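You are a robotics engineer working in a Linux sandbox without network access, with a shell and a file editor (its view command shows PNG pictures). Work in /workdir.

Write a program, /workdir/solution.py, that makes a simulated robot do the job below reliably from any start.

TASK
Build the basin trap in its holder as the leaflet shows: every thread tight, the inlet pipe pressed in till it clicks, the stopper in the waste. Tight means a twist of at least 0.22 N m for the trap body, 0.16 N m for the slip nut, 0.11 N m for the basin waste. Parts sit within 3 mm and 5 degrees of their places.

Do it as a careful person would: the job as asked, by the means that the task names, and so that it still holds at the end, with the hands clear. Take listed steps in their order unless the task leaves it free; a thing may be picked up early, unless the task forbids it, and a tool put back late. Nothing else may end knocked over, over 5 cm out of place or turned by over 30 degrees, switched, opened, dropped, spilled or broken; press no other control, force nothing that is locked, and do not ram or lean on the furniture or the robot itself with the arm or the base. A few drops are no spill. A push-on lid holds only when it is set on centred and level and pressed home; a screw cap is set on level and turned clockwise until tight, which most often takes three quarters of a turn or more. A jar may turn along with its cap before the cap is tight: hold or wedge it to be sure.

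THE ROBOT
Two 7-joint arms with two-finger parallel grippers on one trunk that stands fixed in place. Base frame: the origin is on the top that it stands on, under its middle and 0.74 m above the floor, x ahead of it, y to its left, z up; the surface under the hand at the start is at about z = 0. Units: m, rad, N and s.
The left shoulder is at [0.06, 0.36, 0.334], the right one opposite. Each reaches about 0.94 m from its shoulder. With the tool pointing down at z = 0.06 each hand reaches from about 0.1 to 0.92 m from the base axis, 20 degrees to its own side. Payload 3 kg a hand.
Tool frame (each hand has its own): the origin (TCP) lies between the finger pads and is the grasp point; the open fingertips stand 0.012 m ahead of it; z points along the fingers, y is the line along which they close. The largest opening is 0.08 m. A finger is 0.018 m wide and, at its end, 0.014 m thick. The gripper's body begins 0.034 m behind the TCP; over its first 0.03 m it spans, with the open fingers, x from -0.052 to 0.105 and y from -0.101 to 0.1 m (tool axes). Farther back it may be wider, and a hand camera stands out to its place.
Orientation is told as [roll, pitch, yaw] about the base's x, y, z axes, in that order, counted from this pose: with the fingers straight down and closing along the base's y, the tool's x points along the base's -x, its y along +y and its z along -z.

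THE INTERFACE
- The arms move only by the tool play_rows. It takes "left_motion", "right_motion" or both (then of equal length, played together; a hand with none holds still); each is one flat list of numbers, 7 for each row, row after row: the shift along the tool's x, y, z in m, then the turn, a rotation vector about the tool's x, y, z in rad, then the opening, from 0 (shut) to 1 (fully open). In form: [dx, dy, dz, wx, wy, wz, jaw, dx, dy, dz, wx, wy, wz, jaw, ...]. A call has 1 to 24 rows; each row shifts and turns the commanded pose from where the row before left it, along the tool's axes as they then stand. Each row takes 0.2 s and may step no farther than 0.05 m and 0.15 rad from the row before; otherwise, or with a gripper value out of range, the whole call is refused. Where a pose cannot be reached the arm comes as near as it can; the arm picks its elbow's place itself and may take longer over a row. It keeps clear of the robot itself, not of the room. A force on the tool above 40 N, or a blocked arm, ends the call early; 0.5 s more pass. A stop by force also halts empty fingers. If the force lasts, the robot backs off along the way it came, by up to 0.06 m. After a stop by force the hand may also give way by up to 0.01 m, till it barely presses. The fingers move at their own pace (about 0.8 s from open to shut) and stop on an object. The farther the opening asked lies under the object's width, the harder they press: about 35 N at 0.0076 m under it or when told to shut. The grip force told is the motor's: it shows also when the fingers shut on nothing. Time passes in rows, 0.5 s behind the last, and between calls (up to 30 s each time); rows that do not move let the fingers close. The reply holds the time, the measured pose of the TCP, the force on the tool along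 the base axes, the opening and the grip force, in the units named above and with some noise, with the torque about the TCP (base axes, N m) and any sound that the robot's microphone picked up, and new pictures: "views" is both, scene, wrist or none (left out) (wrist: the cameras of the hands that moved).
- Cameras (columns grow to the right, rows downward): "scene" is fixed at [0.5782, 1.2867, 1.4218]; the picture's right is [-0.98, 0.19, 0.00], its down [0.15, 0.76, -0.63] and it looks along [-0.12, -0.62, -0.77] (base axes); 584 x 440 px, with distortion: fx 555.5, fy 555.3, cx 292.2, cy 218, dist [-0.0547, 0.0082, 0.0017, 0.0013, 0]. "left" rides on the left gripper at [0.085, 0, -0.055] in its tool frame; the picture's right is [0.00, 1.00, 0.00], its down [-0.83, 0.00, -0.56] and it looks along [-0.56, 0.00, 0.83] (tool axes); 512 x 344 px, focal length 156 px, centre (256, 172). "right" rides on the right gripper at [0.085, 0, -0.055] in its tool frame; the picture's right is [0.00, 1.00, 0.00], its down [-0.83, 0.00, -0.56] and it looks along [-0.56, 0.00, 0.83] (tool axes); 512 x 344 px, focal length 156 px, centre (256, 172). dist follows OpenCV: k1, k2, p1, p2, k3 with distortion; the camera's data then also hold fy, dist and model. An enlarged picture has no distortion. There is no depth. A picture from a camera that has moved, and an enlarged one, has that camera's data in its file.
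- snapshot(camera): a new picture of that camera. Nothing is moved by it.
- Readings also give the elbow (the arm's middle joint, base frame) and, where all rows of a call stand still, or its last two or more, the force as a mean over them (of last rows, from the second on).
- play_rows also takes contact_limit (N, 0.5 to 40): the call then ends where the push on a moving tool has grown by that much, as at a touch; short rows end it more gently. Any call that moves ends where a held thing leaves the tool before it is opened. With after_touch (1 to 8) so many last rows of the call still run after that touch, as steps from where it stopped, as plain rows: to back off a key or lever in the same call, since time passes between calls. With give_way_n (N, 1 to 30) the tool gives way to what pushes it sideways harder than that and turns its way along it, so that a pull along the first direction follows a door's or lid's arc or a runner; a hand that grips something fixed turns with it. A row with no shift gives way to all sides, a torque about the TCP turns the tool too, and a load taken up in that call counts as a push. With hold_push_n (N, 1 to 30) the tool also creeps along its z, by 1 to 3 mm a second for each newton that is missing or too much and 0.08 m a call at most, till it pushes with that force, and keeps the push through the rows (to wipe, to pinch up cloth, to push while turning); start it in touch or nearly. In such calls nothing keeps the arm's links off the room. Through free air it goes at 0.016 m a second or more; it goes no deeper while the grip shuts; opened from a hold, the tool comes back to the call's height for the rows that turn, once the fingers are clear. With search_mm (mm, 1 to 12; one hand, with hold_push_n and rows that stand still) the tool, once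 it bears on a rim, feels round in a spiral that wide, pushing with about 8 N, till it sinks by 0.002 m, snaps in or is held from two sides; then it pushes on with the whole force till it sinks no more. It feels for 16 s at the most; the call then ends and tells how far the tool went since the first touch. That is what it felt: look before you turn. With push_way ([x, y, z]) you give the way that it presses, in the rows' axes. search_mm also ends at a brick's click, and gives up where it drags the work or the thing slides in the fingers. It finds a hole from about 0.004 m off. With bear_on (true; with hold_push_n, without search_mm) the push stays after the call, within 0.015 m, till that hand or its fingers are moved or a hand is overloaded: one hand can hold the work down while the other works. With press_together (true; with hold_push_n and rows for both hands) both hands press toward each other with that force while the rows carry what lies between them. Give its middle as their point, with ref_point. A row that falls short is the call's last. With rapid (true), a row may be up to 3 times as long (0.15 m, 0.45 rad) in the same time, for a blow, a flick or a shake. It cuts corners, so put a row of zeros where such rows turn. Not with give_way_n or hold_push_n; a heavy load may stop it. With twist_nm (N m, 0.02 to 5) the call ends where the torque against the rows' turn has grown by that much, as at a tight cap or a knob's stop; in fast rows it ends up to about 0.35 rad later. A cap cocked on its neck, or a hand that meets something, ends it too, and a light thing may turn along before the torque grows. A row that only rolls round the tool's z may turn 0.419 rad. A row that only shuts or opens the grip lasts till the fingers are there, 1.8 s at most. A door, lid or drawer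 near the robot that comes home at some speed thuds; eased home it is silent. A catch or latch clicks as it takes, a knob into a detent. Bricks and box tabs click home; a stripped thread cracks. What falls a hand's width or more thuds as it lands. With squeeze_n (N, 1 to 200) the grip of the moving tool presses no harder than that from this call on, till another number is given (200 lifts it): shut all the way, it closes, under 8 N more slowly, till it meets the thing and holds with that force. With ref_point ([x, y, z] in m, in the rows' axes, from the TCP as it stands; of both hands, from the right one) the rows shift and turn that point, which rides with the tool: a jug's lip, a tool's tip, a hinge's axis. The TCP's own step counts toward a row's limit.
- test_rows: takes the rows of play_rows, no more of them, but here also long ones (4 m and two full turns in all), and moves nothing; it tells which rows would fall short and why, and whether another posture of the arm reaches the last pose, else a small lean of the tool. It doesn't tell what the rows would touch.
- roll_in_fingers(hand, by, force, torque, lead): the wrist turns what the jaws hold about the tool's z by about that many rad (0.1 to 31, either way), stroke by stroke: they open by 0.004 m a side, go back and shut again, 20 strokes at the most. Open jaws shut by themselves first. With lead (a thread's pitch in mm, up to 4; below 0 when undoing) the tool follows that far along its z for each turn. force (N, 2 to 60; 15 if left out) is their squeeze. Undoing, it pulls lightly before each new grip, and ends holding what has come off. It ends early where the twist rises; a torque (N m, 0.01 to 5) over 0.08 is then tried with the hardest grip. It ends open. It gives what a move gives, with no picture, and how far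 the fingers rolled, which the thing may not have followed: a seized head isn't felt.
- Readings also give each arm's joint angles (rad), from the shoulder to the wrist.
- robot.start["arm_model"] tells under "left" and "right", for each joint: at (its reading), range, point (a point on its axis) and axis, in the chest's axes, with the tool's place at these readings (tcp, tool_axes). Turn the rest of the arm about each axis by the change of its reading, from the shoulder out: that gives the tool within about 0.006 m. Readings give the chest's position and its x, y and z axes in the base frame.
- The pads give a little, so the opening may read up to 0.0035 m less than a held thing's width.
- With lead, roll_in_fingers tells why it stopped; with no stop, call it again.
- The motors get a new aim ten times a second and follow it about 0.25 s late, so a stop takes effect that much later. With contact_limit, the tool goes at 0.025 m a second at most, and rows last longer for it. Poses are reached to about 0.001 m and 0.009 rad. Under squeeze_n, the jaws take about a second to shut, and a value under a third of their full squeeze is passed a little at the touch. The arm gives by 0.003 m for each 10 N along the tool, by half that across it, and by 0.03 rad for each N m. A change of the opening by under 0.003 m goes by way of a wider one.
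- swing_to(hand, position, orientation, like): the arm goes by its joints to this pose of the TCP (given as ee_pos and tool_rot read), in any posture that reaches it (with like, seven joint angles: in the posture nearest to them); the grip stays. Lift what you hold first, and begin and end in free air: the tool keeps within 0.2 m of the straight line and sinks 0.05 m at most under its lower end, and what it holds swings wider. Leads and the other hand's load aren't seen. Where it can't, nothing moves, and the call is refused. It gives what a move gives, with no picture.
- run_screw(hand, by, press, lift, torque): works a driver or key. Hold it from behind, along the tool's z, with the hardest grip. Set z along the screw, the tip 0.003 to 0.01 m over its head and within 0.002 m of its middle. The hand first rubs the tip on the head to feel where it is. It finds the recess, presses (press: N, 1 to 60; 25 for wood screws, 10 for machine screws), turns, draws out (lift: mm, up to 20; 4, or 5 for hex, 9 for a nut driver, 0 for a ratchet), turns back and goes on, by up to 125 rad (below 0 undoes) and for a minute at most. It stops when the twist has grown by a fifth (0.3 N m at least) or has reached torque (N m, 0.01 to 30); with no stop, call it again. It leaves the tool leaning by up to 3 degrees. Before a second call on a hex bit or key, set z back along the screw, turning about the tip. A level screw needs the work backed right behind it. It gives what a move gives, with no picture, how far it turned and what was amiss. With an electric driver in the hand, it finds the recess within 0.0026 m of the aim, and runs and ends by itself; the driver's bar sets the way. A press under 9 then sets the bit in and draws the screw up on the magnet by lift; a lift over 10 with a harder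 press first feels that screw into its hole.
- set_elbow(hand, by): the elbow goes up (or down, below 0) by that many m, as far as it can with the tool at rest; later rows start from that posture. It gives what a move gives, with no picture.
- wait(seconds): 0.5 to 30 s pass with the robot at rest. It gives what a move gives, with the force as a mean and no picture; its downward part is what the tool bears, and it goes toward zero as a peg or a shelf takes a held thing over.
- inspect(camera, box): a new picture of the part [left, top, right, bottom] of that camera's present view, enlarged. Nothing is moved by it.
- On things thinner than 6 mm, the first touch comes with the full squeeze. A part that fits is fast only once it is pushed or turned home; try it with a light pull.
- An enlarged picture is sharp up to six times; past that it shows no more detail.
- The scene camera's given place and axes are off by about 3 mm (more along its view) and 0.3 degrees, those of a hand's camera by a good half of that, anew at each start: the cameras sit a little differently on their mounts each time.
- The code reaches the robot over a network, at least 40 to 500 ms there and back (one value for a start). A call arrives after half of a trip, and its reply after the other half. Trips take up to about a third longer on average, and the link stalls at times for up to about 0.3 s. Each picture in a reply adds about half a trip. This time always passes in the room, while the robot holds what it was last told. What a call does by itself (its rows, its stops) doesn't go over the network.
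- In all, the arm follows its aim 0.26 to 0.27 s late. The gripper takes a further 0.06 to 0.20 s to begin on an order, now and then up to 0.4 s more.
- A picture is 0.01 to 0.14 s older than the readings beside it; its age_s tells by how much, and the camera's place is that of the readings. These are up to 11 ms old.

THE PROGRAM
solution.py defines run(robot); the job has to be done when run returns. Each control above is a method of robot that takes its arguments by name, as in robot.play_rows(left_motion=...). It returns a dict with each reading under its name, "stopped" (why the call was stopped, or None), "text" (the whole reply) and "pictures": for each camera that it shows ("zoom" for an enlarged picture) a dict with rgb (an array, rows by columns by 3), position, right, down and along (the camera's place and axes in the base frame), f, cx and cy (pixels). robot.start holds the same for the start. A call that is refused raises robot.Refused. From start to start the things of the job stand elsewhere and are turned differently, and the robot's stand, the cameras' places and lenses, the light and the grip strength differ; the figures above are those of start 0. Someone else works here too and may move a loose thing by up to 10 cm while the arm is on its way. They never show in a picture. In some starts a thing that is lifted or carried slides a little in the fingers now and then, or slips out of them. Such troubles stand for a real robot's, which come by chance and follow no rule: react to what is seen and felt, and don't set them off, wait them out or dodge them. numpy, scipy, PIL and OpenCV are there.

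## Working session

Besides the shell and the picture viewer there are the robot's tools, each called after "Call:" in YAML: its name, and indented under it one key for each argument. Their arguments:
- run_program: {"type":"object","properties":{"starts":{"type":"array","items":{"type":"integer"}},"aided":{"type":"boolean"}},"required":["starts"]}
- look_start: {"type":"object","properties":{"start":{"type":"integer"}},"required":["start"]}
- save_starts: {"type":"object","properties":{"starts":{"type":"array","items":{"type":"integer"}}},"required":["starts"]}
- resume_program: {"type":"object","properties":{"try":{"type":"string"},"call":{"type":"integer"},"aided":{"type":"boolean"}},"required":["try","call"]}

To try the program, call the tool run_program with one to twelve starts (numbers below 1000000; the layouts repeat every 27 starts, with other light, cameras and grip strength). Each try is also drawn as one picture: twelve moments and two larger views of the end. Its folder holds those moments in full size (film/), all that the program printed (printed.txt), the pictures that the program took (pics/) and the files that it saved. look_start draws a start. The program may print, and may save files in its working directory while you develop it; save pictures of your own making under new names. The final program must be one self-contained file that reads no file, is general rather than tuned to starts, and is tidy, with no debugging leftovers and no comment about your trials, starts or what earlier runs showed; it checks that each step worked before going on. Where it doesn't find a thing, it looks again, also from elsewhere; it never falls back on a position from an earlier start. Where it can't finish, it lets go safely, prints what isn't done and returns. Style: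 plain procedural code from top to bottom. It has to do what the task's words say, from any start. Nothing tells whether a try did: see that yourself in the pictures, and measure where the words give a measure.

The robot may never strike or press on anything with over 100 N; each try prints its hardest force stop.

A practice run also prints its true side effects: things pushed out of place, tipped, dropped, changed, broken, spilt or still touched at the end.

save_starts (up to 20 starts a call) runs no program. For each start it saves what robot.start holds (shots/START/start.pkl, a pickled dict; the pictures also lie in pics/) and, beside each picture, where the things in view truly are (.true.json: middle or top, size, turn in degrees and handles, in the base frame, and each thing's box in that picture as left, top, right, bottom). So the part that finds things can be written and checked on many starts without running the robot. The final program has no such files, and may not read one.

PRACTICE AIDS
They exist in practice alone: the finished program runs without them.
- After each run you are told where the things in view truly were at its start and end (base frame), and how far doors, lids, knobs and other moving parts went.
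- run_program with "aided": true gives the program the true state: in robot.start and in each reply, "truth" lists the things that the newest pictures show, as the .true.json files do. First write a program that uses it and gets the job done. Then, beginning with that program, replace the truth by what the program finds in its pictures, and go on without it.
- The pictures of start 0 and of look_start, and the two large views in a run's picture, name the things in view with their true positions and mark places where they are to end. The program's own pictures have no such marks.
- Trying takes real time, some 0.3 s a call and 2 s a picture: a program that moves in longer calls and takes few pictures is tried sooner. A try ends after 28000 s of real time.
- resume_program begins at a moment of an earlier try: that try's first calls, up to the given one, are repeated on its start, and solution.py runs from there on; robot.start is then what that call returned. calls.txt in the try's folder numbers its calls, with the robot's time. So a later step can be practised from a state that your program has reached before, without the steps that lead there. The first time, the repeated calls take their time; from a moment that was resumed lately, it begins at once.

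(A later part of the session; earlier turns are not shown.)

```bash
cd /workdir && ls && wc -l src/* && ls runs | tail -8 && ls runs/042_start29 && cat runs/042_start29/log.txt | cut -c1-220 | head -120
```

```text
dev.py
devlib.py
ex1.py
ex2.py
ex3.py
ex4.py
ex5.py
exhead.py
exp_drop.py
harness.py
mk.sh
mock.py
mont.py
pics
rep.sh
runs
shots
solution.py
src
start0
sub.py
tmp
vw.py
    22 src/00_head.py
    85 src/10_parts.py
   184 src/20_kin.py
   162 src/30_move.py
    98 src/40_see.py
   311 src/45_fit.py
   233 src/47_find.py
   251 src/50_plan.py
   225 src/60_look.py
   426 src/70_work.py
  1997 total
039_start2
040_start3
040_start4
041_start29
041_start32
041_start35
041_start37
042_start29
calls.txt
film
film.png
log.txt
pics
printed.txt
solution.py
state_206_build_in_neck_seal.pkl
state_206_secure_neck_seal.pkl
state_285_secure_neck_seal.pkl
state_336_secure_neck_seal.pkl
state_388_secure_neck_seal.pkl
state_440_secure_neck_seal.pkl
state_493_secure_neck_seal.pkl
views.pkl
== build_in neck seal
== secure left neck seal
207 t=424.3 play_rows l  x1 d=[ -0.8  -0.2 -26.8] w=0.00 jaw=0.050 -> [0.3135 0.1166 0.187 ] op=0.0497 F=[-0.4, 0.5, -0.5]   
208 t=425.3 play_rows l  x1 d=[ 2.6 -2.  -2.7] w=-0.00 jaw=0.050 -> [0.3121 0.1126 0.1896] op=0.0497 F=[0.7, -0.2, 0.0]   
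209 t=-1.0 inspect l {'box': [203, 148, 314, 223]}  pic#1   
   ring [-0.866 -0.5    0.   ] 0.010404924602472845
210 t=434.4 play_rows l {'squeeze_n': 10} x2 d=[0. 0. 0.] w=0.00 jaw=0.000 -> [0.3122 0.1126 0.1893] op=0.0000 F=[0.2, 0.4, 0.2]   
211 t=435.9 swing_to l   -> [0.3003 0.1069 0.1895] op=0.0000 F=[-0.5, -0.6, -0.8]   
212 t=437.1 wait l {'seconds': 0.5}  -> [0.3003 0.1069 0.1894] op=0.0000 F=[-0.4, -0.1, -0.4]   
213 t=438.3 play_rows l {'contact_limit': 3} x1 d=[ 0.4 -0.1 11.8] w=0.00 jaw=0.000 -> [0.2995 0.1075 0.1769] op=0.0000 F=[0.1, -0.1, -0.6]   
214 t=439.6 play_rows l {'contact_limit': 3} x1 d=[-0.  -1.1  6.3] w=-0.01 jaw=0.000 -> [0.2991 0.1058 0.172 ] op=0.0000 F=[-0.6, -0.9, 1.2] STOP stopped in row 1 (left hand): the force on the tool changed by as much as 
215 t=441.5 play_rows l {'hold_push_n': 2} x6 d=[0. 0. 0.] w=0.00 jaw=0.000 -> [0.2993 0.1065 0.1691] op=0.0000 F=[-0.1, 0.3, -0.1]   
216 t=444.2 play_rows l {'hold_push_n': 2} x10 d=[7. 0. 0.] w=0.00 jaw=0.000 -> [0.2936 0.1027 0.1653] op=0.0000 F=[0.3, -0.7, 0.1]   
217 t=445.2 play_rows l  x1 d=[  0.2  -0.  -24.3] w=0.00 jaw=0.000 -> [0.2929 0.1021 0.1884] op=0.0000 F=[0.3, -0.3, -0.5]   
218 t=447.1 play_rows l  x2 d=[0. 0. 0.] w=0.00 jaw=0.060 -> [0.2934 0.1025 0.188 ] op=0.0604 F=[-0.5, 0.1, 0.2]   
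219 t=448.0 play_rows l  x1 d=[ 0.  -0.  -1.6] w=0.00 jaw=0.060 -> [0.2934 0.1014 0.1895] op=0.0604 F=[-0.4, 0.2, 0.3]   
220 t=448.9 play_rows l  x1 d=[-22.4   1.1  -0.3] w=0.00 jaw=0.060 -> [0.3136 0.115  0.19  ] op=0.0604 F=[-0.3, 0.0, 1.1]   
221 t=-1.0 inspect l {'box': [201, 145, 313, 220]}  pic#2   
   ring [-0.866 -0.5    0.   ] 0.0016074246024728473
222 t=458.6 play_rows l {'squeeze_n': 10} x2 d=[0. 0. 0.] w=0.00 jaw=0.000 -> [0.3139 0.1155 0.1904] op=0.0000 F=[-0.2, 0.3, 0.3]   
223 t=459.8 swing_to l   -> [0.3047 0.1093 0.1893] op=0.0000 F=[0.7, 0.6, -0.6]   
224 t=461.1 wait l {'seconds': 0.5}  -> [0.3048 0.1094 0.1892] op=0.0000 F=[-0.7, -0.6, 0.5]   
225 t=462.2 play_rows l {'contact_limit': 3} x1 d=[ 0.2 -0.  11.6] w=0.00 jaw=0.000 -> [0.3043 0.1099 0.1776] op=0.0000 F=[0.4, 0.2, -0.5]   
226 t=463.5 play_rows l {'contact_limit': 3} x1 d=[-0.  -0.7  7. ] w=-0.01 jaw=0.000 -> [0.3051 0.1087 0.1744] op=0.0000 F=[0.2, -0.8, -0.6] STOP stopped in row 1 (left hand): the force on the tool changed by as much as 
227 t=465.4 play_rows l {'hold_push_n': 2} x6 d=[0. 0. 0.] w=0.00 jaw=0.000 -> [0.305  0.1091 0.1706] op=0.0000 F=[0.1, 0.6, -0.3]  HEARD thud 
228 t=468.1 play_rows l {'hold_push_n': 2} x10 d=[7. 0. 0.] w=0.00 jaw=0.000 -> [0.2984 0.1056 0.1632] op=0.0000 F=[-0.9, 0.8, 0.3]   
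229 t=469.1 play_rows l  x1 d=[  0.1  -0.1 -26.4] w=0.00 jaw=0.000 -> [0.3    0.1053 0.1886] op=0.0000 F=[0.3, -0.2, 0.1]   
230 t=470.8 play_rows l  x2 d=[0. 0. 0.] w=0.00 jaw=0.060 -> [0.2996 0.105  0.1886] op=0.0601 F=[-0.4, 0.2, -0.8]   
231 t=471.8 play_rows l  x1 d=[ 0.  0. -1.] w=0.00 jaw=0.060 -> [0.2996 0.105  0.1895] op=0.0601 F=[-0.4, -0.2, 0.1]   
232 t=472.7 play_rows l  x1 d=[-15.2   1.2  -0.2] w=0.00 jaw=0.060 -> [0.3121 0.1133 0.1899] op=0.0601 F=[-0.2, -0.2, 0.0]   
233 t=-1.0 inspect l {'box': [202, 148, 313, 222]}  pic#3   
PRINT Trying again: the neck seal is not on the trap
234 t=478.7 play_rows l  x2 d=[0. 0. 0.] w=0.00 jaw=0.060 -> [0.312  0.1131 0.1899] op=0.0601 F=[-0.5, 0.3, -0.2]   
235 t=480.8 swing_to l   -> [0.3103 0.1129 0.33  ] op=0.0601 F=[0.2, -0.8, 0.6]   
236 t=482.0 wait l {'seconds': 0.5}  -> [0.3104 0.1129 0.3299] op=0.0601 F=[0.3, -0.5, 0.6]   
237 t=-1.0 snapshot l   pic#4   
238 t=-1.0 inspect l {'box': [143, 14, 369, 166]}  pic#5   
239 t=-1.0 inspect l {'box': [328, 32, 417, 92]}  pic#6   
   fallen neck seal q=0.13 mid [0.1169 0.2895 0.0034] axis [ 0.01 -0.03  1.  ] TRUE {'centre': [0.125, 0.265, 0.019], 'size': [0.039, 0.039, 0.006], 'yaw': 154.0, 'tilt': 90, 'foot_top_z': [-0.005, 0.043]}
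   NOT found neck seal [ 0.125  0.265 -0.005]
240 t=489.0 swing_to l   -> [0.3101 0.1129 0.3298] op=0.0601 F=[-1.2, 0.1, 1.1]   
241 t=491.3 swing_to l   -> [0.31   0.1131 0.3304] op=0.0601 F=[0.5, -0.5, 0.2]   
242 t=492.5 wait l {'seconds': 0.5}  -> [0.31   0.1131 0.3304] op=0.0601 F=[0.8, 0.0, 0.1]   
243 t=-1.0 snapshot l   pic#7   
244 t=-1.0 inspect l {'box': [143, 12, 370, 165]}  pic#8   
245 t=-1.0 inspect l {'box': [88, 0, 205, 78]}  pic#9   
   fallen neck seal q=0.04 mid [0.118  0.2546 0.003 ] axis [ 0. -0.  1.] TRUE {'centre': [0.125, 0.265, 0.019], 'size': [0.039, 0.039, 0.006], 'yaw': 154.0, 'tilt': 90, 'foot_top_z': [-0.005, 0.043]}
   NOT found neck seal [ 0.125  0.265 -0.005]
246 t=499.8 swing_to l   -> [0.2782 0.1311 0.3335] op=0.0601 F=[-0.4, -0.6, -0.4]   
247 t=502.2 swing_to l   -> [0.2501 0.1502 0.3301] op=0.0601 F=[-1.3, -0.8, -0.2]   
248 t=503.4 wait l {'seconds': 0.5}  -> [0.2501 0.1501 0.3301] op=0.0601 F=[-0.7, -0.3, 0.1]   
249 t=-1.0 snapshot l   pic#10   
250 t=-1.0 inspect l {'box': [142, 13, 369, 166]}  pic#11   
251 t=-1.0 inspect l {'box': [292, 53, 378, 111]}  pic#12   
   fallen neck seal q=0.08 mid [0.1174 0.2912 0.0032] axis [ 0.01 -0.01  1.  ] TRUE {'centre': [0.125, 0.265, 0.019], 'size': [0.039, 0.039, 0.006], 'yaw': 154.0, 'tilt': 90, 'foot_top_z': [-0.005, 0.043]}
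   NOT found neck seal [ 0.125  0.265 -0.005]
252 t=510.8 swing_to l   -> [0.3869 0.1244 0.358 ] op=0.0601 F=[1.1, -0.6, -0.7]   
253 t=512.5 swing_to l   -> [0.5499 0.1505 0.3298] op=0.0601 F=[0.6, 0.0, -0.3]   
254 t=513.7 wait l {'seconds': 0.5}  -> [0.55   0.1507 0.3297] op=0.0601 F=[0.2, 0.6, -0.7]   
255 t=-1.0 snapshot l   pic#13   
256 t=-1.0 inspect l {'box': [142, 14, 369, 166]}  pic#14   
   NOT found neck seal [ 0.125  0.265 -0.005]
257 t=520.8 swing_to r   -> [ 0.2981 -0.3844  0.5704] op=0.0802 F=[0.6, 0.9, 0.5]   
258 t=522.0 wait l {'seconds': 0.5}  -> [0.5501 0.1505 0.3297] op=0.0601 F=[-0.5, -0.8, -0.9]   
259 t=524.7 swing_to l   -> [0.4787 0.0251 0.3292] op=0.0601 F=[0.1, 0.4, 0.2]   
260 t=527.4 swing_to l   -> [ 0.3768 -0.0776  0.3297] op=0.0601 F=[0.3, 0.9, -0.3]   
261 t=530.0 swing_to l   -> [ 0.2499 -0.1496  0.3299] op=0.0601 F=[-0.3, 0.2, 1.2]   
262 t=531.2 wait l {'seconds': 0.5}  -> [ 0.2501 -0.1495  0.3299] op=0.0601 F=[-0.2, 0.6, 0.2]   
263 t=-1.0 snapshot l   pic#15   
264 t=-1.0 inspect l {'box': [142, 11, 370, 165]}  pic#16   
   NOT found neck seal [ 0.125  0.265 -0.005]
265 t=539.0 swing_to l   -> [0.3777 0.0371 0.3655] op=0.0601 F=[0.8, -0.4, 1.2]   
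266 t=541.4 swing_to l   -> [0.3979 0.2296 0.3798] op=0.0601 F=[-0.1, -0.4, -0.3]   
267 t=543.9 swing_to l   -> [0.338  0.3745 0.3674] op=0.0601 F=[0.0, -0.4, -0.2]   
268 t=546.4 swing_to l   -> [0.2499 0.4498 0.3303] op=0.0601 F=[-0.2, -0.2, 0.0]   
269 t=547.5 wait l {'seconds': 0.5}  -> [0.2499 0.4497 0.3302] op=0.0601 F=[0.4, 0.3, -0.6]   
270 t=-1.0 snapshot l   pic#17   
271 t=-1.0 inspect l {'box': [142, 12, 370, 165]}  pic#18   
272 t=-1.0 inspect l {'box': [317, 20, 411, 83]}  pic#19   
   fallen neck seal q=0.12 mid [0.1172 0.2561 0.0031] axis [ 0.02 -0.04  1.  ] TRUE {'centre': [0.125, 0.265, 0.019], 'size': [0.039, 0.039, 0.006], 'yaw': 154.0, 'tilt': 90, 'foot_top_z': [-0.005, 0.043]}
   NOT found neck seal [ 0.125  0.265 -0.005]
273 t=555.4 swing_to l   -> [0.4165 0.3656 0.4318] op=0.0601 F=[1.2, -0.1, 0.0]   
274 t=558.0 swing_to l   -> [0.5599 0.1513 0.433 ] op=0.0601 F=[-0.6, -0.6, -0.2]   
275 t=559.9 swing_to l   -> [ 0.5494 -0.1492  0.33  ] op=0.0601 F=[-0.1, -0.4, -0.9]   
276 t=561.1 wait l {'seconds': 0.5}  -> [ 0.5494 -0.149   0.33  ] op=0.0601 F=[1.0, -0.5, 0.5]   
277 t=-1.0 snapshot l   pic#20   
278 t=-1.0 inspect l {'box': [142, 13, 369, 166]}  pic#21   
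   NOT found neck seal [ 0.125  0.265 -0.005]
279 t=569.0 swing_to l   -> [0.6418 0.1699 0.3452] op=0.0601 F=[-0.5, 0.0, -0.2]   
280 t=571.1 swing_to l   -> [0.5501 0.4502 0.3302] op=0.0601 F=[0.2, -0.8, 0.8]   
281 t=572.4 wait l {'seconds': 0.5}  -> [0.5501 0.4501 0.3302] op=0.0601 F=[0.7, 0.2, -0.1]   
282 t=-1.0 snapshot l   pic#22   
283 t=-1.0 inspect l {'box': [141, 11, 370, 165]}  pic#23   
284 t=-1.0 inspect l {'box': [0, 53, 85, 111]}  pic#24   
   fallen neck seal q=0.20 mid [0.1059 0.2518 0.0027] axis [ 0.01 -0.03  1.  ] TRUE {'centre': [0.125, 0.265, 0.019], 'size': [0.039, 0.039, 0.006], 'yaw': 154.0, 'tilt': 90, 'foot_top_z': [-0.005, 0.043]}
   NOT found neck seal [ 0.125  0.265 -0.005]
PRINT Trying again: the neck seal is nowhere to be seen
285 t=578.8 play_rows l  x2 d=[0. 0. 0.] w=0.00 jaw=0.060 -> [0.5501 0.4501 0.3302] op=0.0601 F=[-0.2, 0.2, 0.1]   
== secure left neck seal
286 t=581.0 swing_to l   -> [0.4727 0.2313 0.2572] op=0.0601 F=[-0.5, 0.1, -0.3]   
287 t=582.7 swing_to l   -> [0.3095 0.1129 0.1898] op=0.0601 F=[0.8, -0.8, -0.2]   
288 t=583.9 wait l {'seconds': 0.5}  -> [0.3098 0.113  0.1898] op=0.0601 F=[-0.9, -0.3, -1.1]   
289 t=584.8 play_rows l  x1 d=[0.4 0.1 0.2] w=-0.00 jaw=0.060 -> [0.3098 0.1131 0.1897] op=0.0601 F=[-0.1, 0.0, 0.3]   
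290 t=-1.0 inspect l {'box': [204, 148, 312, 221]}  pic#25   
PRINT Trying again: the neck seal is not on the trap
291 t=590.7 play_rows l  x2 d=[0. 0. 0.] w=0.00 jaw=0.060 -> [0.3099 0.113  0.1898] op=0.0601 F=[0.1, -0.3, -0.5]   
292 t=593.4 swing_to l   -> [0.31   0.113  0.3298] op=0.0601 F=[0.1, 0.6, -0.7]   
293 t=594.6 wait l {'seconds': 0.5}  -> [0.3101 0.113  0.3297] op=0.0601 F=[0.1, 0.2, 0.2]   
294 t=-1.0 snapshot l   pic#26   
295 t=-1.0 inspect l {'box': [142, 13, 369, 166]}  pic#27   
296 t=-1.0 inspect l {'box': [99, 60, 184, 118]}  pic#28   
   fallen neck seal q=0.04 mid [0.108  0.2845 0.0032] axis [0.02 0.01 1.  ] TRUE {'centre': [0.125, 0.265, 0.019], 'size': [0.039, 0.039, 0.006], 'yaw': 154.0, 'tilt': 90, 'foot_top_z': [-0.005, 0.043]}
   NOT found neck seal [ 0.125  0.265 -0.005]
297 t=600.2 swing_to l   -> [0.31   0.1127 0.33  ] op=0.0601 F=[-0.3, 0.6, 0.1]   
298 t=601.4 wait l {'seconds': 0.5}  -> [0.31   0.1127 0.33  ] op=0.0601 F=[-0.5, -0.3, -0.1]   
299 t=-1.0 snapshot l   pic#29   
300 t=-1.0 inspect l {'box': [142, 13, 369, 166]}  pic#30   
301 t=-1.0 inspect l {'box': [124, 116, 209, 173]}  pic#31   
   fallen neck seal q=0.08 mid [0.1076 0.2867 0.0034] axis [ 0. -0.  1.] TRUE {'centre': [0.125, 0.265, 0.019], 'size': [0.039, 0.039, 0.006], 'yaw': 154.0, 'tilt': 90, 'foot_top_z': [-0.005, 0.043]}
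   NOT found neck seal [ 0.125  0.265 -0.005]
```

```bash
cd /workdir && cat src/00_head.py src/10_parts.py src/20_kin.py src/30_move.py
```

```text
import cv2
import numpy as np
from scipy.spatial.transform import Rotation as Rot

HANDS = ('left', 'right')
UP = np.array([0., 0., 1.])
TOOL_DOWN = np.diag([-1., 1., -1.])
FULL_OPENING, FINGERTIP, FINGER_WIDTH = 0.08, 0.012, 0.018
# The turns of the tool about the vertical, and its leans about the closing line, among which plans choose.
YAWS, LEANS = np.radians(np.arange(0, 360, 15)), (0, 0.3, -0.3, 0.6, -0.6, -0.8, 1.0, 1.25)

# What the program knows at the moment: the robot, its last readings and the things on the table.
S = {}


class Trouble(Exception):
    """A step went wrong in a way that the step itself cannot mend."""


class Missing(Trouble):
    """A part is not where it was held or put."""

# ---------------------------------------------------------------- the things of the job

def shape(colour, outline, rims):
    """A turned part: its section as (radius, height) in mm, and which corners of it show as sharp circles.

    From the section follow the tilt at which the part tips over, and the tilts at which it can lie on the table.
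    """
    outline = np.array(outline, float) / 1000
    hull = outline[cv2.convexHull(np.float32(outline), returnPoints=False)[:, 0]]
    sides = [side for side in np.roll(hull, -1, 0) - hull if side[1] > 0.012]
    return dict(colour=colour, outline=outline, rims=outline[rims], hull=hull, radius=outline[:, 0].max(),
                height=outline[:, 1].max(), tipping=np.arctan2(outline[1, 0], outline[:, 1].mean()),
                lying=[np.arctan2(rise, out) for out, rise in sides])


def foot_height(name, axes):
    """How high the middle of a part's foot is when the part rests on the table with these axes."""
    radii, heights = PARTS[name]['hull'].T
    return (radii * np.hypot(*axes[:2, 2]) - heights * axes[2, 2]).max()


PARTS = {
    'trap cup': shape('pale', [(0, 0), (22.5, 0), (22.5, 14), (28.95, 14.2), (29.1, 40.3), (24, 40.3), (25, 52),
                               (21, 52), (20.3, 51), (20.3, 14), (0, 14)], [3, 4, 6, 7]),
    'hair catcher': shape('teal', [(0, 0), (19.85, 0), (20, 52), (17.7, 52), (17.5, 2), (0, 2)], [1, 2, 3]),
    'cup seal': shape('black', [(26.2, 0), (28.85, 0), (29.1, 4), (25.75, 4)], [0, 1, 2, 3]),
    'trap body': shape('pale', [(25, 0), (29.55, 0), (29.5, 12), (26, 12), (26, 60), (24, 62), (18.5, 62), (19, 74),
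                                (16.7, 74), (16.3, 60), (22, 60)], [1, 7, 8]),
    'dip pipe': shape('pale', [(13.5, 0), (15.75, 0), (16, 90), (19.4, 90), (19.4, 91.85), (16, 92), (16.05, 110),
                               (13.5, 110)], [1, 4, 6, 7]),
    'neck seal': shape('red', [(17.3, 0), (19.25, 0), (19.55, 6), (16.5, 6)], [0, 1, 2, 3]),
    'slip nut': shape('pale', [(20, 0), (24.7, 0), (24.7, 22.3), (23, 24), (16.65, 24), (16.8, 20.3), (20, 20.3)],
                      [1, 2, 4, 5]),
    'inlet pipe': shape('pale', [(10.4, 0), (12.55, 0), (13, 15), (16, 15), (16, 32), (25.1, 32.5), (25.1, 48),
                                 (22.15, 48), (21.2, 47), (21.2, 35), (10.45, 35)], [1, 5, 6, 7, 10]),
    'waste washer': shape('blue', [(14.6, 0), (20.05, 0), (20.35, 4), (14.1, 4)], [0, 1, 2, 3]),
    'basin waste': shape('chrome', [(17, 0), (20.15, 0), (20.5, 29), (29.25, 29.1), (29.3, 35.9), (28, 37), (18, 37),
                                    (17, 36)], [1, 3, 4, 6]),
    'waste stopper': shape('black', [(0, 0), (16.5, 0), (16.5, 8), (21.15, 8.3), (21.15, 10.6), (20, 12.4), (7, 12.5),
                                     (7, 26.2), (5, 28.5), (0, 28.5)], [3, 5, 8]),
}
SEALS = ('cup seal', 'neck seal', 'waste washer')
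SOFT_SEALS, SQUASHED = SEALS[:2], 0.465
# The rim on which a ring may hang: its height and radius, where a finger presses and how far it wipes outward.
RIMS = {'cup seal': (0.062, 0.024, 0.031, 0.007), 'neck seal': (0.1496, 0.0145, 0.014, 0.007),
        'waste washer': (0.1826, 0.023, 0.027, -0.007)}
# How far from the length of the board the fingers may close on a seal without meeting the rib under it.
ASLANT = {'cup seal': 0.72, 'neck seal': 0.5, 'waste washer': 0.95}
HEX_FOOT = 0.0222
# The outlet of the trap body: its height, and its pipe and its ring as (from, to, radius) along the body's x.
OUTLET_HEIGHT, OUTLET = 0.0373, np.array([(0.026, 0.0442, 0.0157), (0.0442, 0.056, 0.0194)])
HOLDER_PLATE = (0.0602, 0.05, 0.0095)
HOLDER_HEXAGONS, HOLDER_TOP = (0.0237, 0.0342), 0.02245
BOARD, RIB_TOP = (0.11, 0.038, 0.01), 0.018
LEAFLET_WIDTH, LEAFLET_DEPTH, LEAFLET_HEIGHT, LEAFLET_LEAN = 0.42, 0.195, 0.265, 0.125

TABLE_COLOUR = np.array([52., 73., 97.])
THREAD_PITCH, TURN_TO_TIGHT = 0.0024, np.radians(732)
# Where the second hand holds the inlet pipe, and how far the first can turn the waste above it at a time.
STEADY_HEIGHT, STROKE = 0.155, 1.1


def step(grip, width, squeeze, seat, run=0.0, twist=0.0):
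    """A step of the leaflet; lengths are given in mm.

    The part is gripped at a height over its foot, where the fingers read the width.
    Its foot ends at the seat's height; a threaded part is set on higher by its run and turned to the twist (N m).
    """
    return dict(grip=grip / 1000, width=width / 1000, squeeze=squeeze, seat=seat / 1000, rest=(seat + run) / 1000,
                twist=twist)


STEPS = {
    'trap cup': step(36, 56.5, 30, 10),
    'hair catcher': step(52, 39.1, 20, 23.9),
    'cup seal': step(10.5, 26.6, 10, 50),
    'trap body': step(76, 39, 30, 54, run=4.8, twist=0.31),
    'dip pipe': step(106, 31.5, 25, 39.6),
    'neck seal': step(10.5, 18.2, 10, 131.6),
    'slip nut': step(15, 49.4, 25, 118.1, run=6.3, twist=0.23),
    'inlet pipe': step(40, 49.4, 30, 134.6),
    'waste washer': step(11, 40, 10, 169.5),
    'basin waste': step(36, 57.1, 30, 173, run=5.8, twist=0.16),
    'waste stopper': step(27, 13, 25, 202),
}
# ---------------------------------------------------------------- geometry of the robot

# Balls that fill the right arm (the left is its mirror image): link, place from the shoulder at zero angles, radius.
LINK_BALLS = np.array([
    [1, 0, 0, -.17, .06], [1, 0, -.01, -.11, .062], [1, 0, -.045, -.055, .06], [1, 0, -.07, 0, .062],
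    [2, 0, 0, 0, .06], [2, 0, .07, 0, .062], [2, 0, .045, .055, .06], [2, 0, .01, .11, .062], [2, 0, 0, .17, .06],
    [3, 0, 0, .22, .058], [3, .035, .03, .27, .056], [3, .0825, .055, .316, .058],
    [4, .0825, -.055, .316, .058], [4, .04, -.03, .365, .056], [4, 0, 0, .415, .058],
    [5, 0, 0, .47, .058], [5, 0, .04, .525, .052], [5, 0, .072, .585, .042], [5, 0, .085, .64, .042],
    [5, 0, .075, .7, .056], [6, 0, 0, .7, .054], [6, -.045, 0, .695, .05], [6, -.088, 0, .66, .05],
    [6, -.088, 0, .715, .047], [7, -.088, 0, .76, .046], [7, -.088, 0, .79, .046]])
# Balls that fill the gripper's body and its camera, in the tool frame.
HAND_BALLS = np.array(
    [[0, y, -.058, .025] for y in np.linspace(-.075, .075, 7)]
    + [[0, y, -.088, .031] for y in np.linspace(-.072, .072, 5)]
    + [[0, y, z, r] for y, z, r in ((-.088, -.048, .016), (.088, -.048, .016), (-.06, -.125, .03), (.06, -.125, .03))]
    + [[-.036, y, z, .02] for y in (-.014, .014) for z in (-.058, -.08)]
    + [[.09, 0, -.062, .022], [.06, 0, -.08, .014]])
# Balls that fill the feet of both arms and the mast between them, in the base frame.
STAND_BALLS = np.array(
    [[x, side * .36 + y, z, r] for side in (1, -1)
     for x, y, z, r in ((.06, 0, .03, .072), (.06, 0, .1, .066), (-.02, 0, .05, .084), (.01, .06, .01, .034),
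                        (.01, -.06, .01, .034), (.06, 0, .18, .064))]
    + [[0, 0, .025, .056], [0, 0, .07, .042]]
    + [[x, y, .1, .018] for x in (-.09, -.05, .02, .045, .068) for y in (-.014, .014)]
    + [[-.226 * (z - .11), 0, z, .028] for z in np.arange(.13, 1.1, .04)])
SHOULDERS = np.array([[.06, .36, .33], [.06, -.36, .33]])
# The robot's own control keeps an arm out of a cylinder round each foot (radius, top), and this far from the other.
FOOT_GUARD, ARM_GAP = (0.108, 0.19), 0.024


def unit(v):
    return v / np.linalg.norm(v, axis=-1, keepdims=True)


def heading(angle):
    return np.stack([np.cos(angle), np.sin(angle), 0 * angle], -1)


def bearing(vector):
    return np.arctan2(vector[..., 1], vector[..., 0])


def wrap(angle, period=2 * np.pi):
    return (angle + period / 2) % period - period / 2


def turned(vector):
    return Rot.from_rotvec(vector).as_matrix()


def tool_axes(yaw, pitch=0.0, roll=0.0):
    """Tool axes for the angles as the robot tells them."""
    return Rot.from_euler('xyz', np.stack(np.broadcast_arrays(roll, pitch, yaw), -1)).as_matrix() @ TOOL_DOWN


def tool_angles(axes):
    return Rot.from_matrix(axes @ TOOL_DOWN).as_euler('xyz')


def load_arm(start, hand):
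    """The arm's joints and tool in the base frame with all angles at zero."""
    model = start['arm_model'][hand]
    turn, shift, points, axes = np.eye(3), np.array(start['chest position'], float), [], []
    for point, axis, angle in zip(np.array(model['point']), unit(np.array(model['axis'])), model['at']):
        points.append(turn @ point + shift)
        axes.append(turn @ axis)
        back = turned(-angle * axis)
        shift, turn = shift + turn @ (point - back @ point), turn @ back
    mirror = [1, -1 if hand == 'left' else 1, 1]
    return dict(points=np.array(points), axes=np.array(axes), range=np.array(model['range']),
                cross=np.array([np.cross(np.eye(3), axis) for axis in axes]),
                tcp=turn @ model['tcp'] + shift, tool=turn @ np.array(model['tool_axes']).T,
                balls=LINK_BALLS[:, 1:4] * mirror + points[0])


def forward(hand, q):
    """For rows of joint angles: the TCP, the tool axes, and each link's turn and shift."""
    arm, q = S['arm'][hand], np.atleast_2d(q)
    turn, shift, turns, shifts = np.eye(3)[None], np.zeros((1, 3)), [], []
    for i, (k, point) in enumerate(zip(arm['cross'], arm['points'])):
        angle = q[:, i, None, None]
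        step = np.eye(3) + np.sin(angle) * k + (1 - np.cos(angle)) * (k @ k)
        shift, turn = shift + (turn @ (point - step @ point)[..., None])[..., 0], turn @ step
        turns.append(turn)
        shifts.append(shift)
    return turn @ arm['tcp'] + shift, turn @ arm['tool'], np.stack(turns, 1), np.stack(shifts, 1)


def inverse(hand, place, axes, q, rounds=30, margin=0.05):
    """Joint angles near the rows of q that reach the poses, and which of them do."""
    arm, q = S['arm'][hand], np.array(np.atleast_2d(q), float)
    low, high = arm['range'][:, 0] + margin, arm['range'][:, 1] - margin
    for left in range(rounds, -1, -1):
        q = np.clip(q, low, high)
        tcp, tool, turns, shifts = forward(hand, q)
        error = np.hstack([place - tcp, 0.3 * Rot.from_matrix(axes @ tool.transpose(0, 2, 1)).as_rotvec()])
        done = np.linalg.norm(error, axis=1) < 5e-4
        if left == 0 or done.all():
            return q, done
        axis = np.einsum('nkij,kj->nki', turns, arm['axes'])
        lever = tcp[:, None] - np.einsum('nkij,kj->nki', turns, arm['points']) - shifts
        jacobian = np.concatenate([np.cross(axis, lever), 0.3 * axis], 2)
        for _ in range(2):
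            square = jacobian.transpose(0, 2, 1) @ jacobian + 4e-4 * np.eye(6)
            step = (jacobian @ np.linalg.solve(square, error[..., None]))[..., 0]
            jacobian = jacobian * ~((q <= low) & (step < 0) | (q >= high) & (step > 0))[..., None]
        q = q + step * np.minimum(1, 0.5 / (np.abs(step).max(1, keepdims=True) + 1e-9))


def postures(hand, place, axes, tries=6):
    """Several elbow-up postures for each pose: the index of the pose and the joint angles."""
    arm, side = S['arm'][hand], -1 if hand == 'left' else 1
    axes = axes.reshape(-1, 3, 3)
    index = np.repeat(np.arange(len(axes)), tries)
    place, axes = np.broadcast_to(place, (len(axes), 3))[index], axes[index]
    wrist = place - 0.2 * axes[:, :, 2] - arm['points'][0]
    swing, reach, yaw = bearing(wrist), np.hypot(wrist[:, 0], wrist[:, 1]), bearing(axes[:, :, 1]) - np.pi / 2
    middle = arm['range'][6].mean()
    q = np.tile([0., 0., 0., 0., 0., 1., 0.], (len(index), 1))
    q[:, 0], q[:, 1], q[:, 3] = side * swing, 2.2 * reach - 0.9, 3.6 - 3 * reach
    q[:, 6] = middle + wrap(side * (swing - yaw) - middle)
    scatter = S['random'].normal(size=q.shape) * [.7, .5, .7, .1, .7, .3, .5]
    scatter[::tries] = 0
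    q, done = inverse(hand, place, axes, q + scatter)
    return index[done], q[done]


def awkwardness(hand, q):
    """How far postures are from an upright elbow with room left in every joint."""
    limits = S['arm'][hand]['range']
    room = np.minimum(q - limits[:, 0], limits[:, 1] - q)
    elbow = robot_balls(hand, q, 0)[0][:, 11:13, 2].mean(1)
    return (0.25 * (q[:, 2] ** 2 + q[:, 4] ** 2) + 12 * (np.maximum(0.3 - room, 0) ** 2).sum(1)
            + 8 * np.maximum(0.5 - elbow, 0) + 3 * np.maximum(0.95 - q[:, 3], 0))


def robot_balls(hand, q, opening, load=()):
    """Middles and radii of the balls that fill an arm, its gripper, its fingers and its load."""
    tcp, tool, turns, shifts = forward(hand, q)
    link = LINK_BALLS[:, 0].astype(int) - 1
    fingers = [[0, side * (opening / 2 + y), z, r] for side in (1, -1)
               for y, z, r in ((.006, .001, .011), (.012, -.02, .014))]
    local = np.vstack([HAND_BALLS, fingers, *load])
    middles = np.concatenate([np.einsum('nbij,bj->nbi', turns[:, link], S['arm'][hand]['balls']) + shifts[:, link],
                              np.einsum('nij,bj->nbi', tool, local[:, :3]) + tcp[:, None]], 1)
    return middles, np.concatenate([LINK_BALLS[:, 4], local[:, 3]])


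def ball_gap(middles, radii, others, other_radii):
    """The least gap, for each row, between two sets of balls."""
    square = ((middles ** 2).sum(-1)[..., None] + (others ** 2).sum(-1)[..., None, :]
              - 2 * middles @ np.swapaxes(others, -1, -2))
    return (np.sqrt(np.maximum(square, 0)) - radii[:, None] - other_radii).min((1, 2))


def cylinder_gap(middles, radii, x, y, radius, top):
    """The least gap, for each row, between balls and an upright cylinder."""
    out, over = np.hypot(middles[..., 0] - x, middles[..., 1] - y) - radius, middles[..., 2] - top
    return (np.hypot(np.maximum(out, 0), np.maximum(over, 0)) + np.minimum(np.maximum(out, over), 0) - radii).min(1)


def clearance(hand, q, opening, load=(), skip=(), alone=False):
    """The least gap, for each posture, to the robot itself, the room and the things not in skip."""
    middles, radii = robot_balls(hand, q, opening, load)
    body, other = slice(len(LINK_BALLS), len(LINK_BALLS) + len(HAND_BALLS)), other_hand(hand)
    theirs, their_radii = robot_balls(other, joints(other), FULL_OPENING, S['load'][other])
    if alone:
        theirs, their_radii = SHOULDERS[None, [HANDS.index(other)]], np.array([0.058])
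    gaps = [2 * (ball_gap(middles, radii, theirs[0], their_radii) - ARM_GAP),
            ball_gap(middles[:, 19:], radii[19:], middles[:, :9], radii[:9]) - 0.01,
            2 * ((middles[:, 9:body.stop, 2] - radii[9:body.stop]).min(1) - 0.005)]
    gaps += [3 * (np.abs(middles[:, body] - barred).max((1, 2)) - 0.012) for barred in S['barred']]
    middles, radii = middles[:, 9:], radii[9:]
    gaps.append(ball_gap(middles, radii, STAND_BALLS[:, :3], STAND_BALLS[:, 3]) - 0.005)
    gaps += [3 * cylinder_gap(middles, radii, x, y, *FOOT_GUARD) for x, y, _ in SHOULDERS]
    gaps += [cylinder_gap(middles, radii, *cylinder) for name, cylinder in obstacles() if name not in skip]
    gaps += [((middles @ planes[:, :3].T - planes[:, 3]).max(-1) - radii).min(1) for planes in S['solids'].values()]
    return np.min(gaps, 0)


def other_hand(hand):
    return HANDS[1 - HANDS.index(hand)]

# ---------------------------------------------------------------- moving

def call(control, **arguments):
    """Use a control of the robot and keep its readings."""
    reply = getattr(S['robot'], control)(**arguments)
    if 'left_ee_pos' in reply:
        S['now'] = reply
    S['sounds'] += str(reply.get('heard', ''))
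    if S['held'] and 'left the tool' in str(reply.get('stopped')):
        raise Missing('the %s slipped from the fingers' % S['held'])
    return reply


def joints(hand):
    return np.array(S['now'][hand + '_joint angles'])


def pose(hand):
    roll, pitch, yaw = S['now'][hand + '_tool_rot']
    return np.array(S['now'][hand + '_ee_pos']), tool_axes(yaw, pitch, roll)


def wrist_turn(hand):
    """The turn about the vertical that brings the last joint of a hand that points down to mid-range."""
    arm, q = S['arm'][hand], joints(hand)
    return (arm['range'][6].mean() - q[6]) * (forward(hand, q)[2][0, 6] @ arm['axes'][6])[2]


def play(hand, steps, **options):
    """Play rows of six numbers with the grip as last told."""
    rows = [float(value) for step in steps for value in (*step, S['jaw'][hand])]
    return call('play_rows', **{hand + '_motion': rows}, **options)


def bar(place, axes):
    """Keep the plans of this step away from a pose that the robot would not take."""
    S['barred'].append(place + HAND_BALLS[:, :3] @ axes.T)


def shift(hand, offset, turn=(0, 0, 0), stride=0.03, **options):
    """Shift and turn the tool in a straight line; both are given along the base axes."""
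    axes, offset = pose(hand)[1], np.array(offset, float)
    turn = axes.T @ turn
    count = int(max(1, np.ceil(np.linalg.norm(offset) / stride), np.ceil(np.linalg.norm(turn) / 0.14)))
    steps = [[*((axes @ turned(turn * i / count)).T @ offset / count), *(turn / count)] for i in range(count)]
    for first in range(0, count, 24):
        reply = play(hand, steps[first:first + 24], **options)
        if reply['stopped']:
            break
    return reply


def glide(hand, place, axes=None, **options):
    """Go to a pose in a straight line."""
    here, now = pose(hand)
    turn = np.zeros(3) if axes is None else Rot.from_matrix(axes @ now.T).as_rotvec()
    return shift(hand, place - here, turn, **options)


def set_opening(hand, opening, **options):
    S['jaw'][hand] = float(np.clip(opening / FULL_OPENING, 0, 1))
    return play(hand, np.zeros((2, 6)), **options)


def way_is_free(hand, start, goal, need):
    """Whether the straight way by the joints keeps the gap needed, or near its ends as much as they have."""
    count = int(np.abs(goal - start).max() / 0.04) + 3
    way = np.linspace(start, goal, count)
    gap = clearance(hand, way, S['now'][hand + '_opening'], S['load'][hand])
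    tcp = forward(hand, way)[0]
    least = np.minimum(gap[0] + 0.15 * np.linalg.norm(tcp - tcp[0], axis=1),
                       gap[-1] + 0.15 * np.linalg.norm(tcp - tcp[-1], axis=1)) - 0.003
    return (gap >= np.minimum(need, least)).all() and tcp[:, 2].min() > min(tcp[0, 2], tcp[-1, 2]) - 0.02


def stops_between(hand, start, goal):
    """Random raised postures near the straight way, and folded ones all round; the shortest detours first."""
    random = S['random']
    near = start + random.uniform(-0.1, 1.1, (150, 1)) * (goal - start) + random.normal(size=(150, 7)) * 0.15
    tcp, tool = forward(hand, near)[:2]
    tcp += random.normal(size=tcp.shape) * 0.06
    tcp[:, 2] = np.maximum(tcp[:, 2], random.uniform(0.2, 0.48, len(tcp)))
    folded = start + random.uniform(-0.2, 1.2, (150, 1)) * (goal - start)
    folded[:, 1:6] = random.uniform([-1.4, -0.5, 1.5, -0.4, -0.4], [0.3, 0.5, 2.8, 0.4, 0.4], (150, 5))
    folded[:, 5] += np.pi - folded[:, 1] - folded[:, 3]
    limits = S['arm'][hand]['range']
    stops = np.clip(np.vstack([inverse(hand, tcp, tool, near)[0], folded]), limits[:, 0] + 0.1, limits[:, 1] - 0.1)
    return stops[np.argsort(np.linalg.norm(stops - start, axis=1) + np.linalg.norm(stops - goal, axis=1))]


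def find_way(hand, goal):
    """Postures that lead to the goal through free air, found by growing ways from both ends till they meet."""
    start = joints(hand)
    for need in (0.035, 0.02, 0.008):
        if way_is_free(hand, start, goal, need):
            return [goal]
        stops, trees = stops_between(hand, start, goal), ([[start]], [[goal]])
        for stop in stops[clearance(hand, stops, S['now'][hand + '_opening'], S['load'][hand]) > need]:
            links = []
            for tree in trees:
                nearest = tree[:1] + sorted(tree[1:], key=lambda way: np.linalg.norm(way[-1] - stop))[:2]
                link = next((way for way in nearest if way_is_free(hand, way[-1], stop, need)), None)
                if link:
                    tree.append(link + [stop])
                    links.append(link)
            if len(links) == 2:
                return links[0][1:] + [stop] + links[1][::-1]
    return None


def travel(hand, goal):
    """Bring the arm into a posture, in swings short enough to keep to the planned way."""
    free = clearance(hand, goal, S['now'][hand + '_opening'], S['load'][hand])[0] > -0.002
    way = find_way(hand, goal) if free else None
    if way is None:
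        bar(*(one[0] for one in forward(hand, goal)[:2]))
        raise Trouble('no free way for the %s arm' % hand)
    for stop in way:
        start = joints(hand)
        count = int(np.ceil(max(np.abs(stop - start)[:6].max() / 0.6, abs(stop[6] - start[6]) / 1.5, 1e-3)))
        for q in np.linspace(start, stop, count + 1)[1:]:
            tcp, tool = forward(hand, q)[:2]
            try:
                reply = call('swing_to', hand=hand, position=tcp[0].tolist(),
                             orientation=tool_angles(tool[0]).tolist(), like=q.tolist())
            except S['robot'].Refused as refusal:
                bar(tcp[0], tool[0])
                raise Trouble('the %s arm cannot swing there: %s' % (hand, refusal))
            if reply['stopped']:
                raise Trouble('the %s arm was stopped: %s' % (hand, reply['stopped']))
    call('wait', seconds=0.5)


def approach(hand, place, axes, way=UP, touch=6):
    """Come up to a pose from the side that way points to, in stages and stopping at a touch; tells if it got there."""
    for distance in (0.02, 0.007, 0):
        if (pose(hand)[0] - place) @ way > distance + 0.003 or distance == 0:
            reply = glide(hand, place + distance * way, axes, contact_limit=touch)
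            if 'out of reach' in reply['text'] and np.linalg.norm(pose(hand)[0] - place - distance * way) > 0.003:
                bar(place, axes)
                return False
            if reply['stopped']:
                return False
    return True


def settle(hand, place, within):
    """Bob over a place till the arm, which lands a little differently each time, stands that near to it."""
    for slack in np.linspace(1, 3, 25):
        here, axes = pose(hand)
        if np.linalg.norm((place - here)[:2]) < within * slack and abs(place[2] - here[2]) < 0.001 * slack:
            break
        play(hand, [[*(axes.T @ offset), 0, 0, 0] for offset in (0.002 * UP, 0.6 * (place - here) - 0.002 * UP)])


def push_down(hand, force, rows=6, **options):
    """Let the tool creep down till it pushes with a force."""
    way = -pose(hand)[1][2]
    if way[2] < 0.999:
        options['push_way'] = way.tolist()
    return play(hand, np.zeros((rows, 6)), hold_push_n=force, **options)
```

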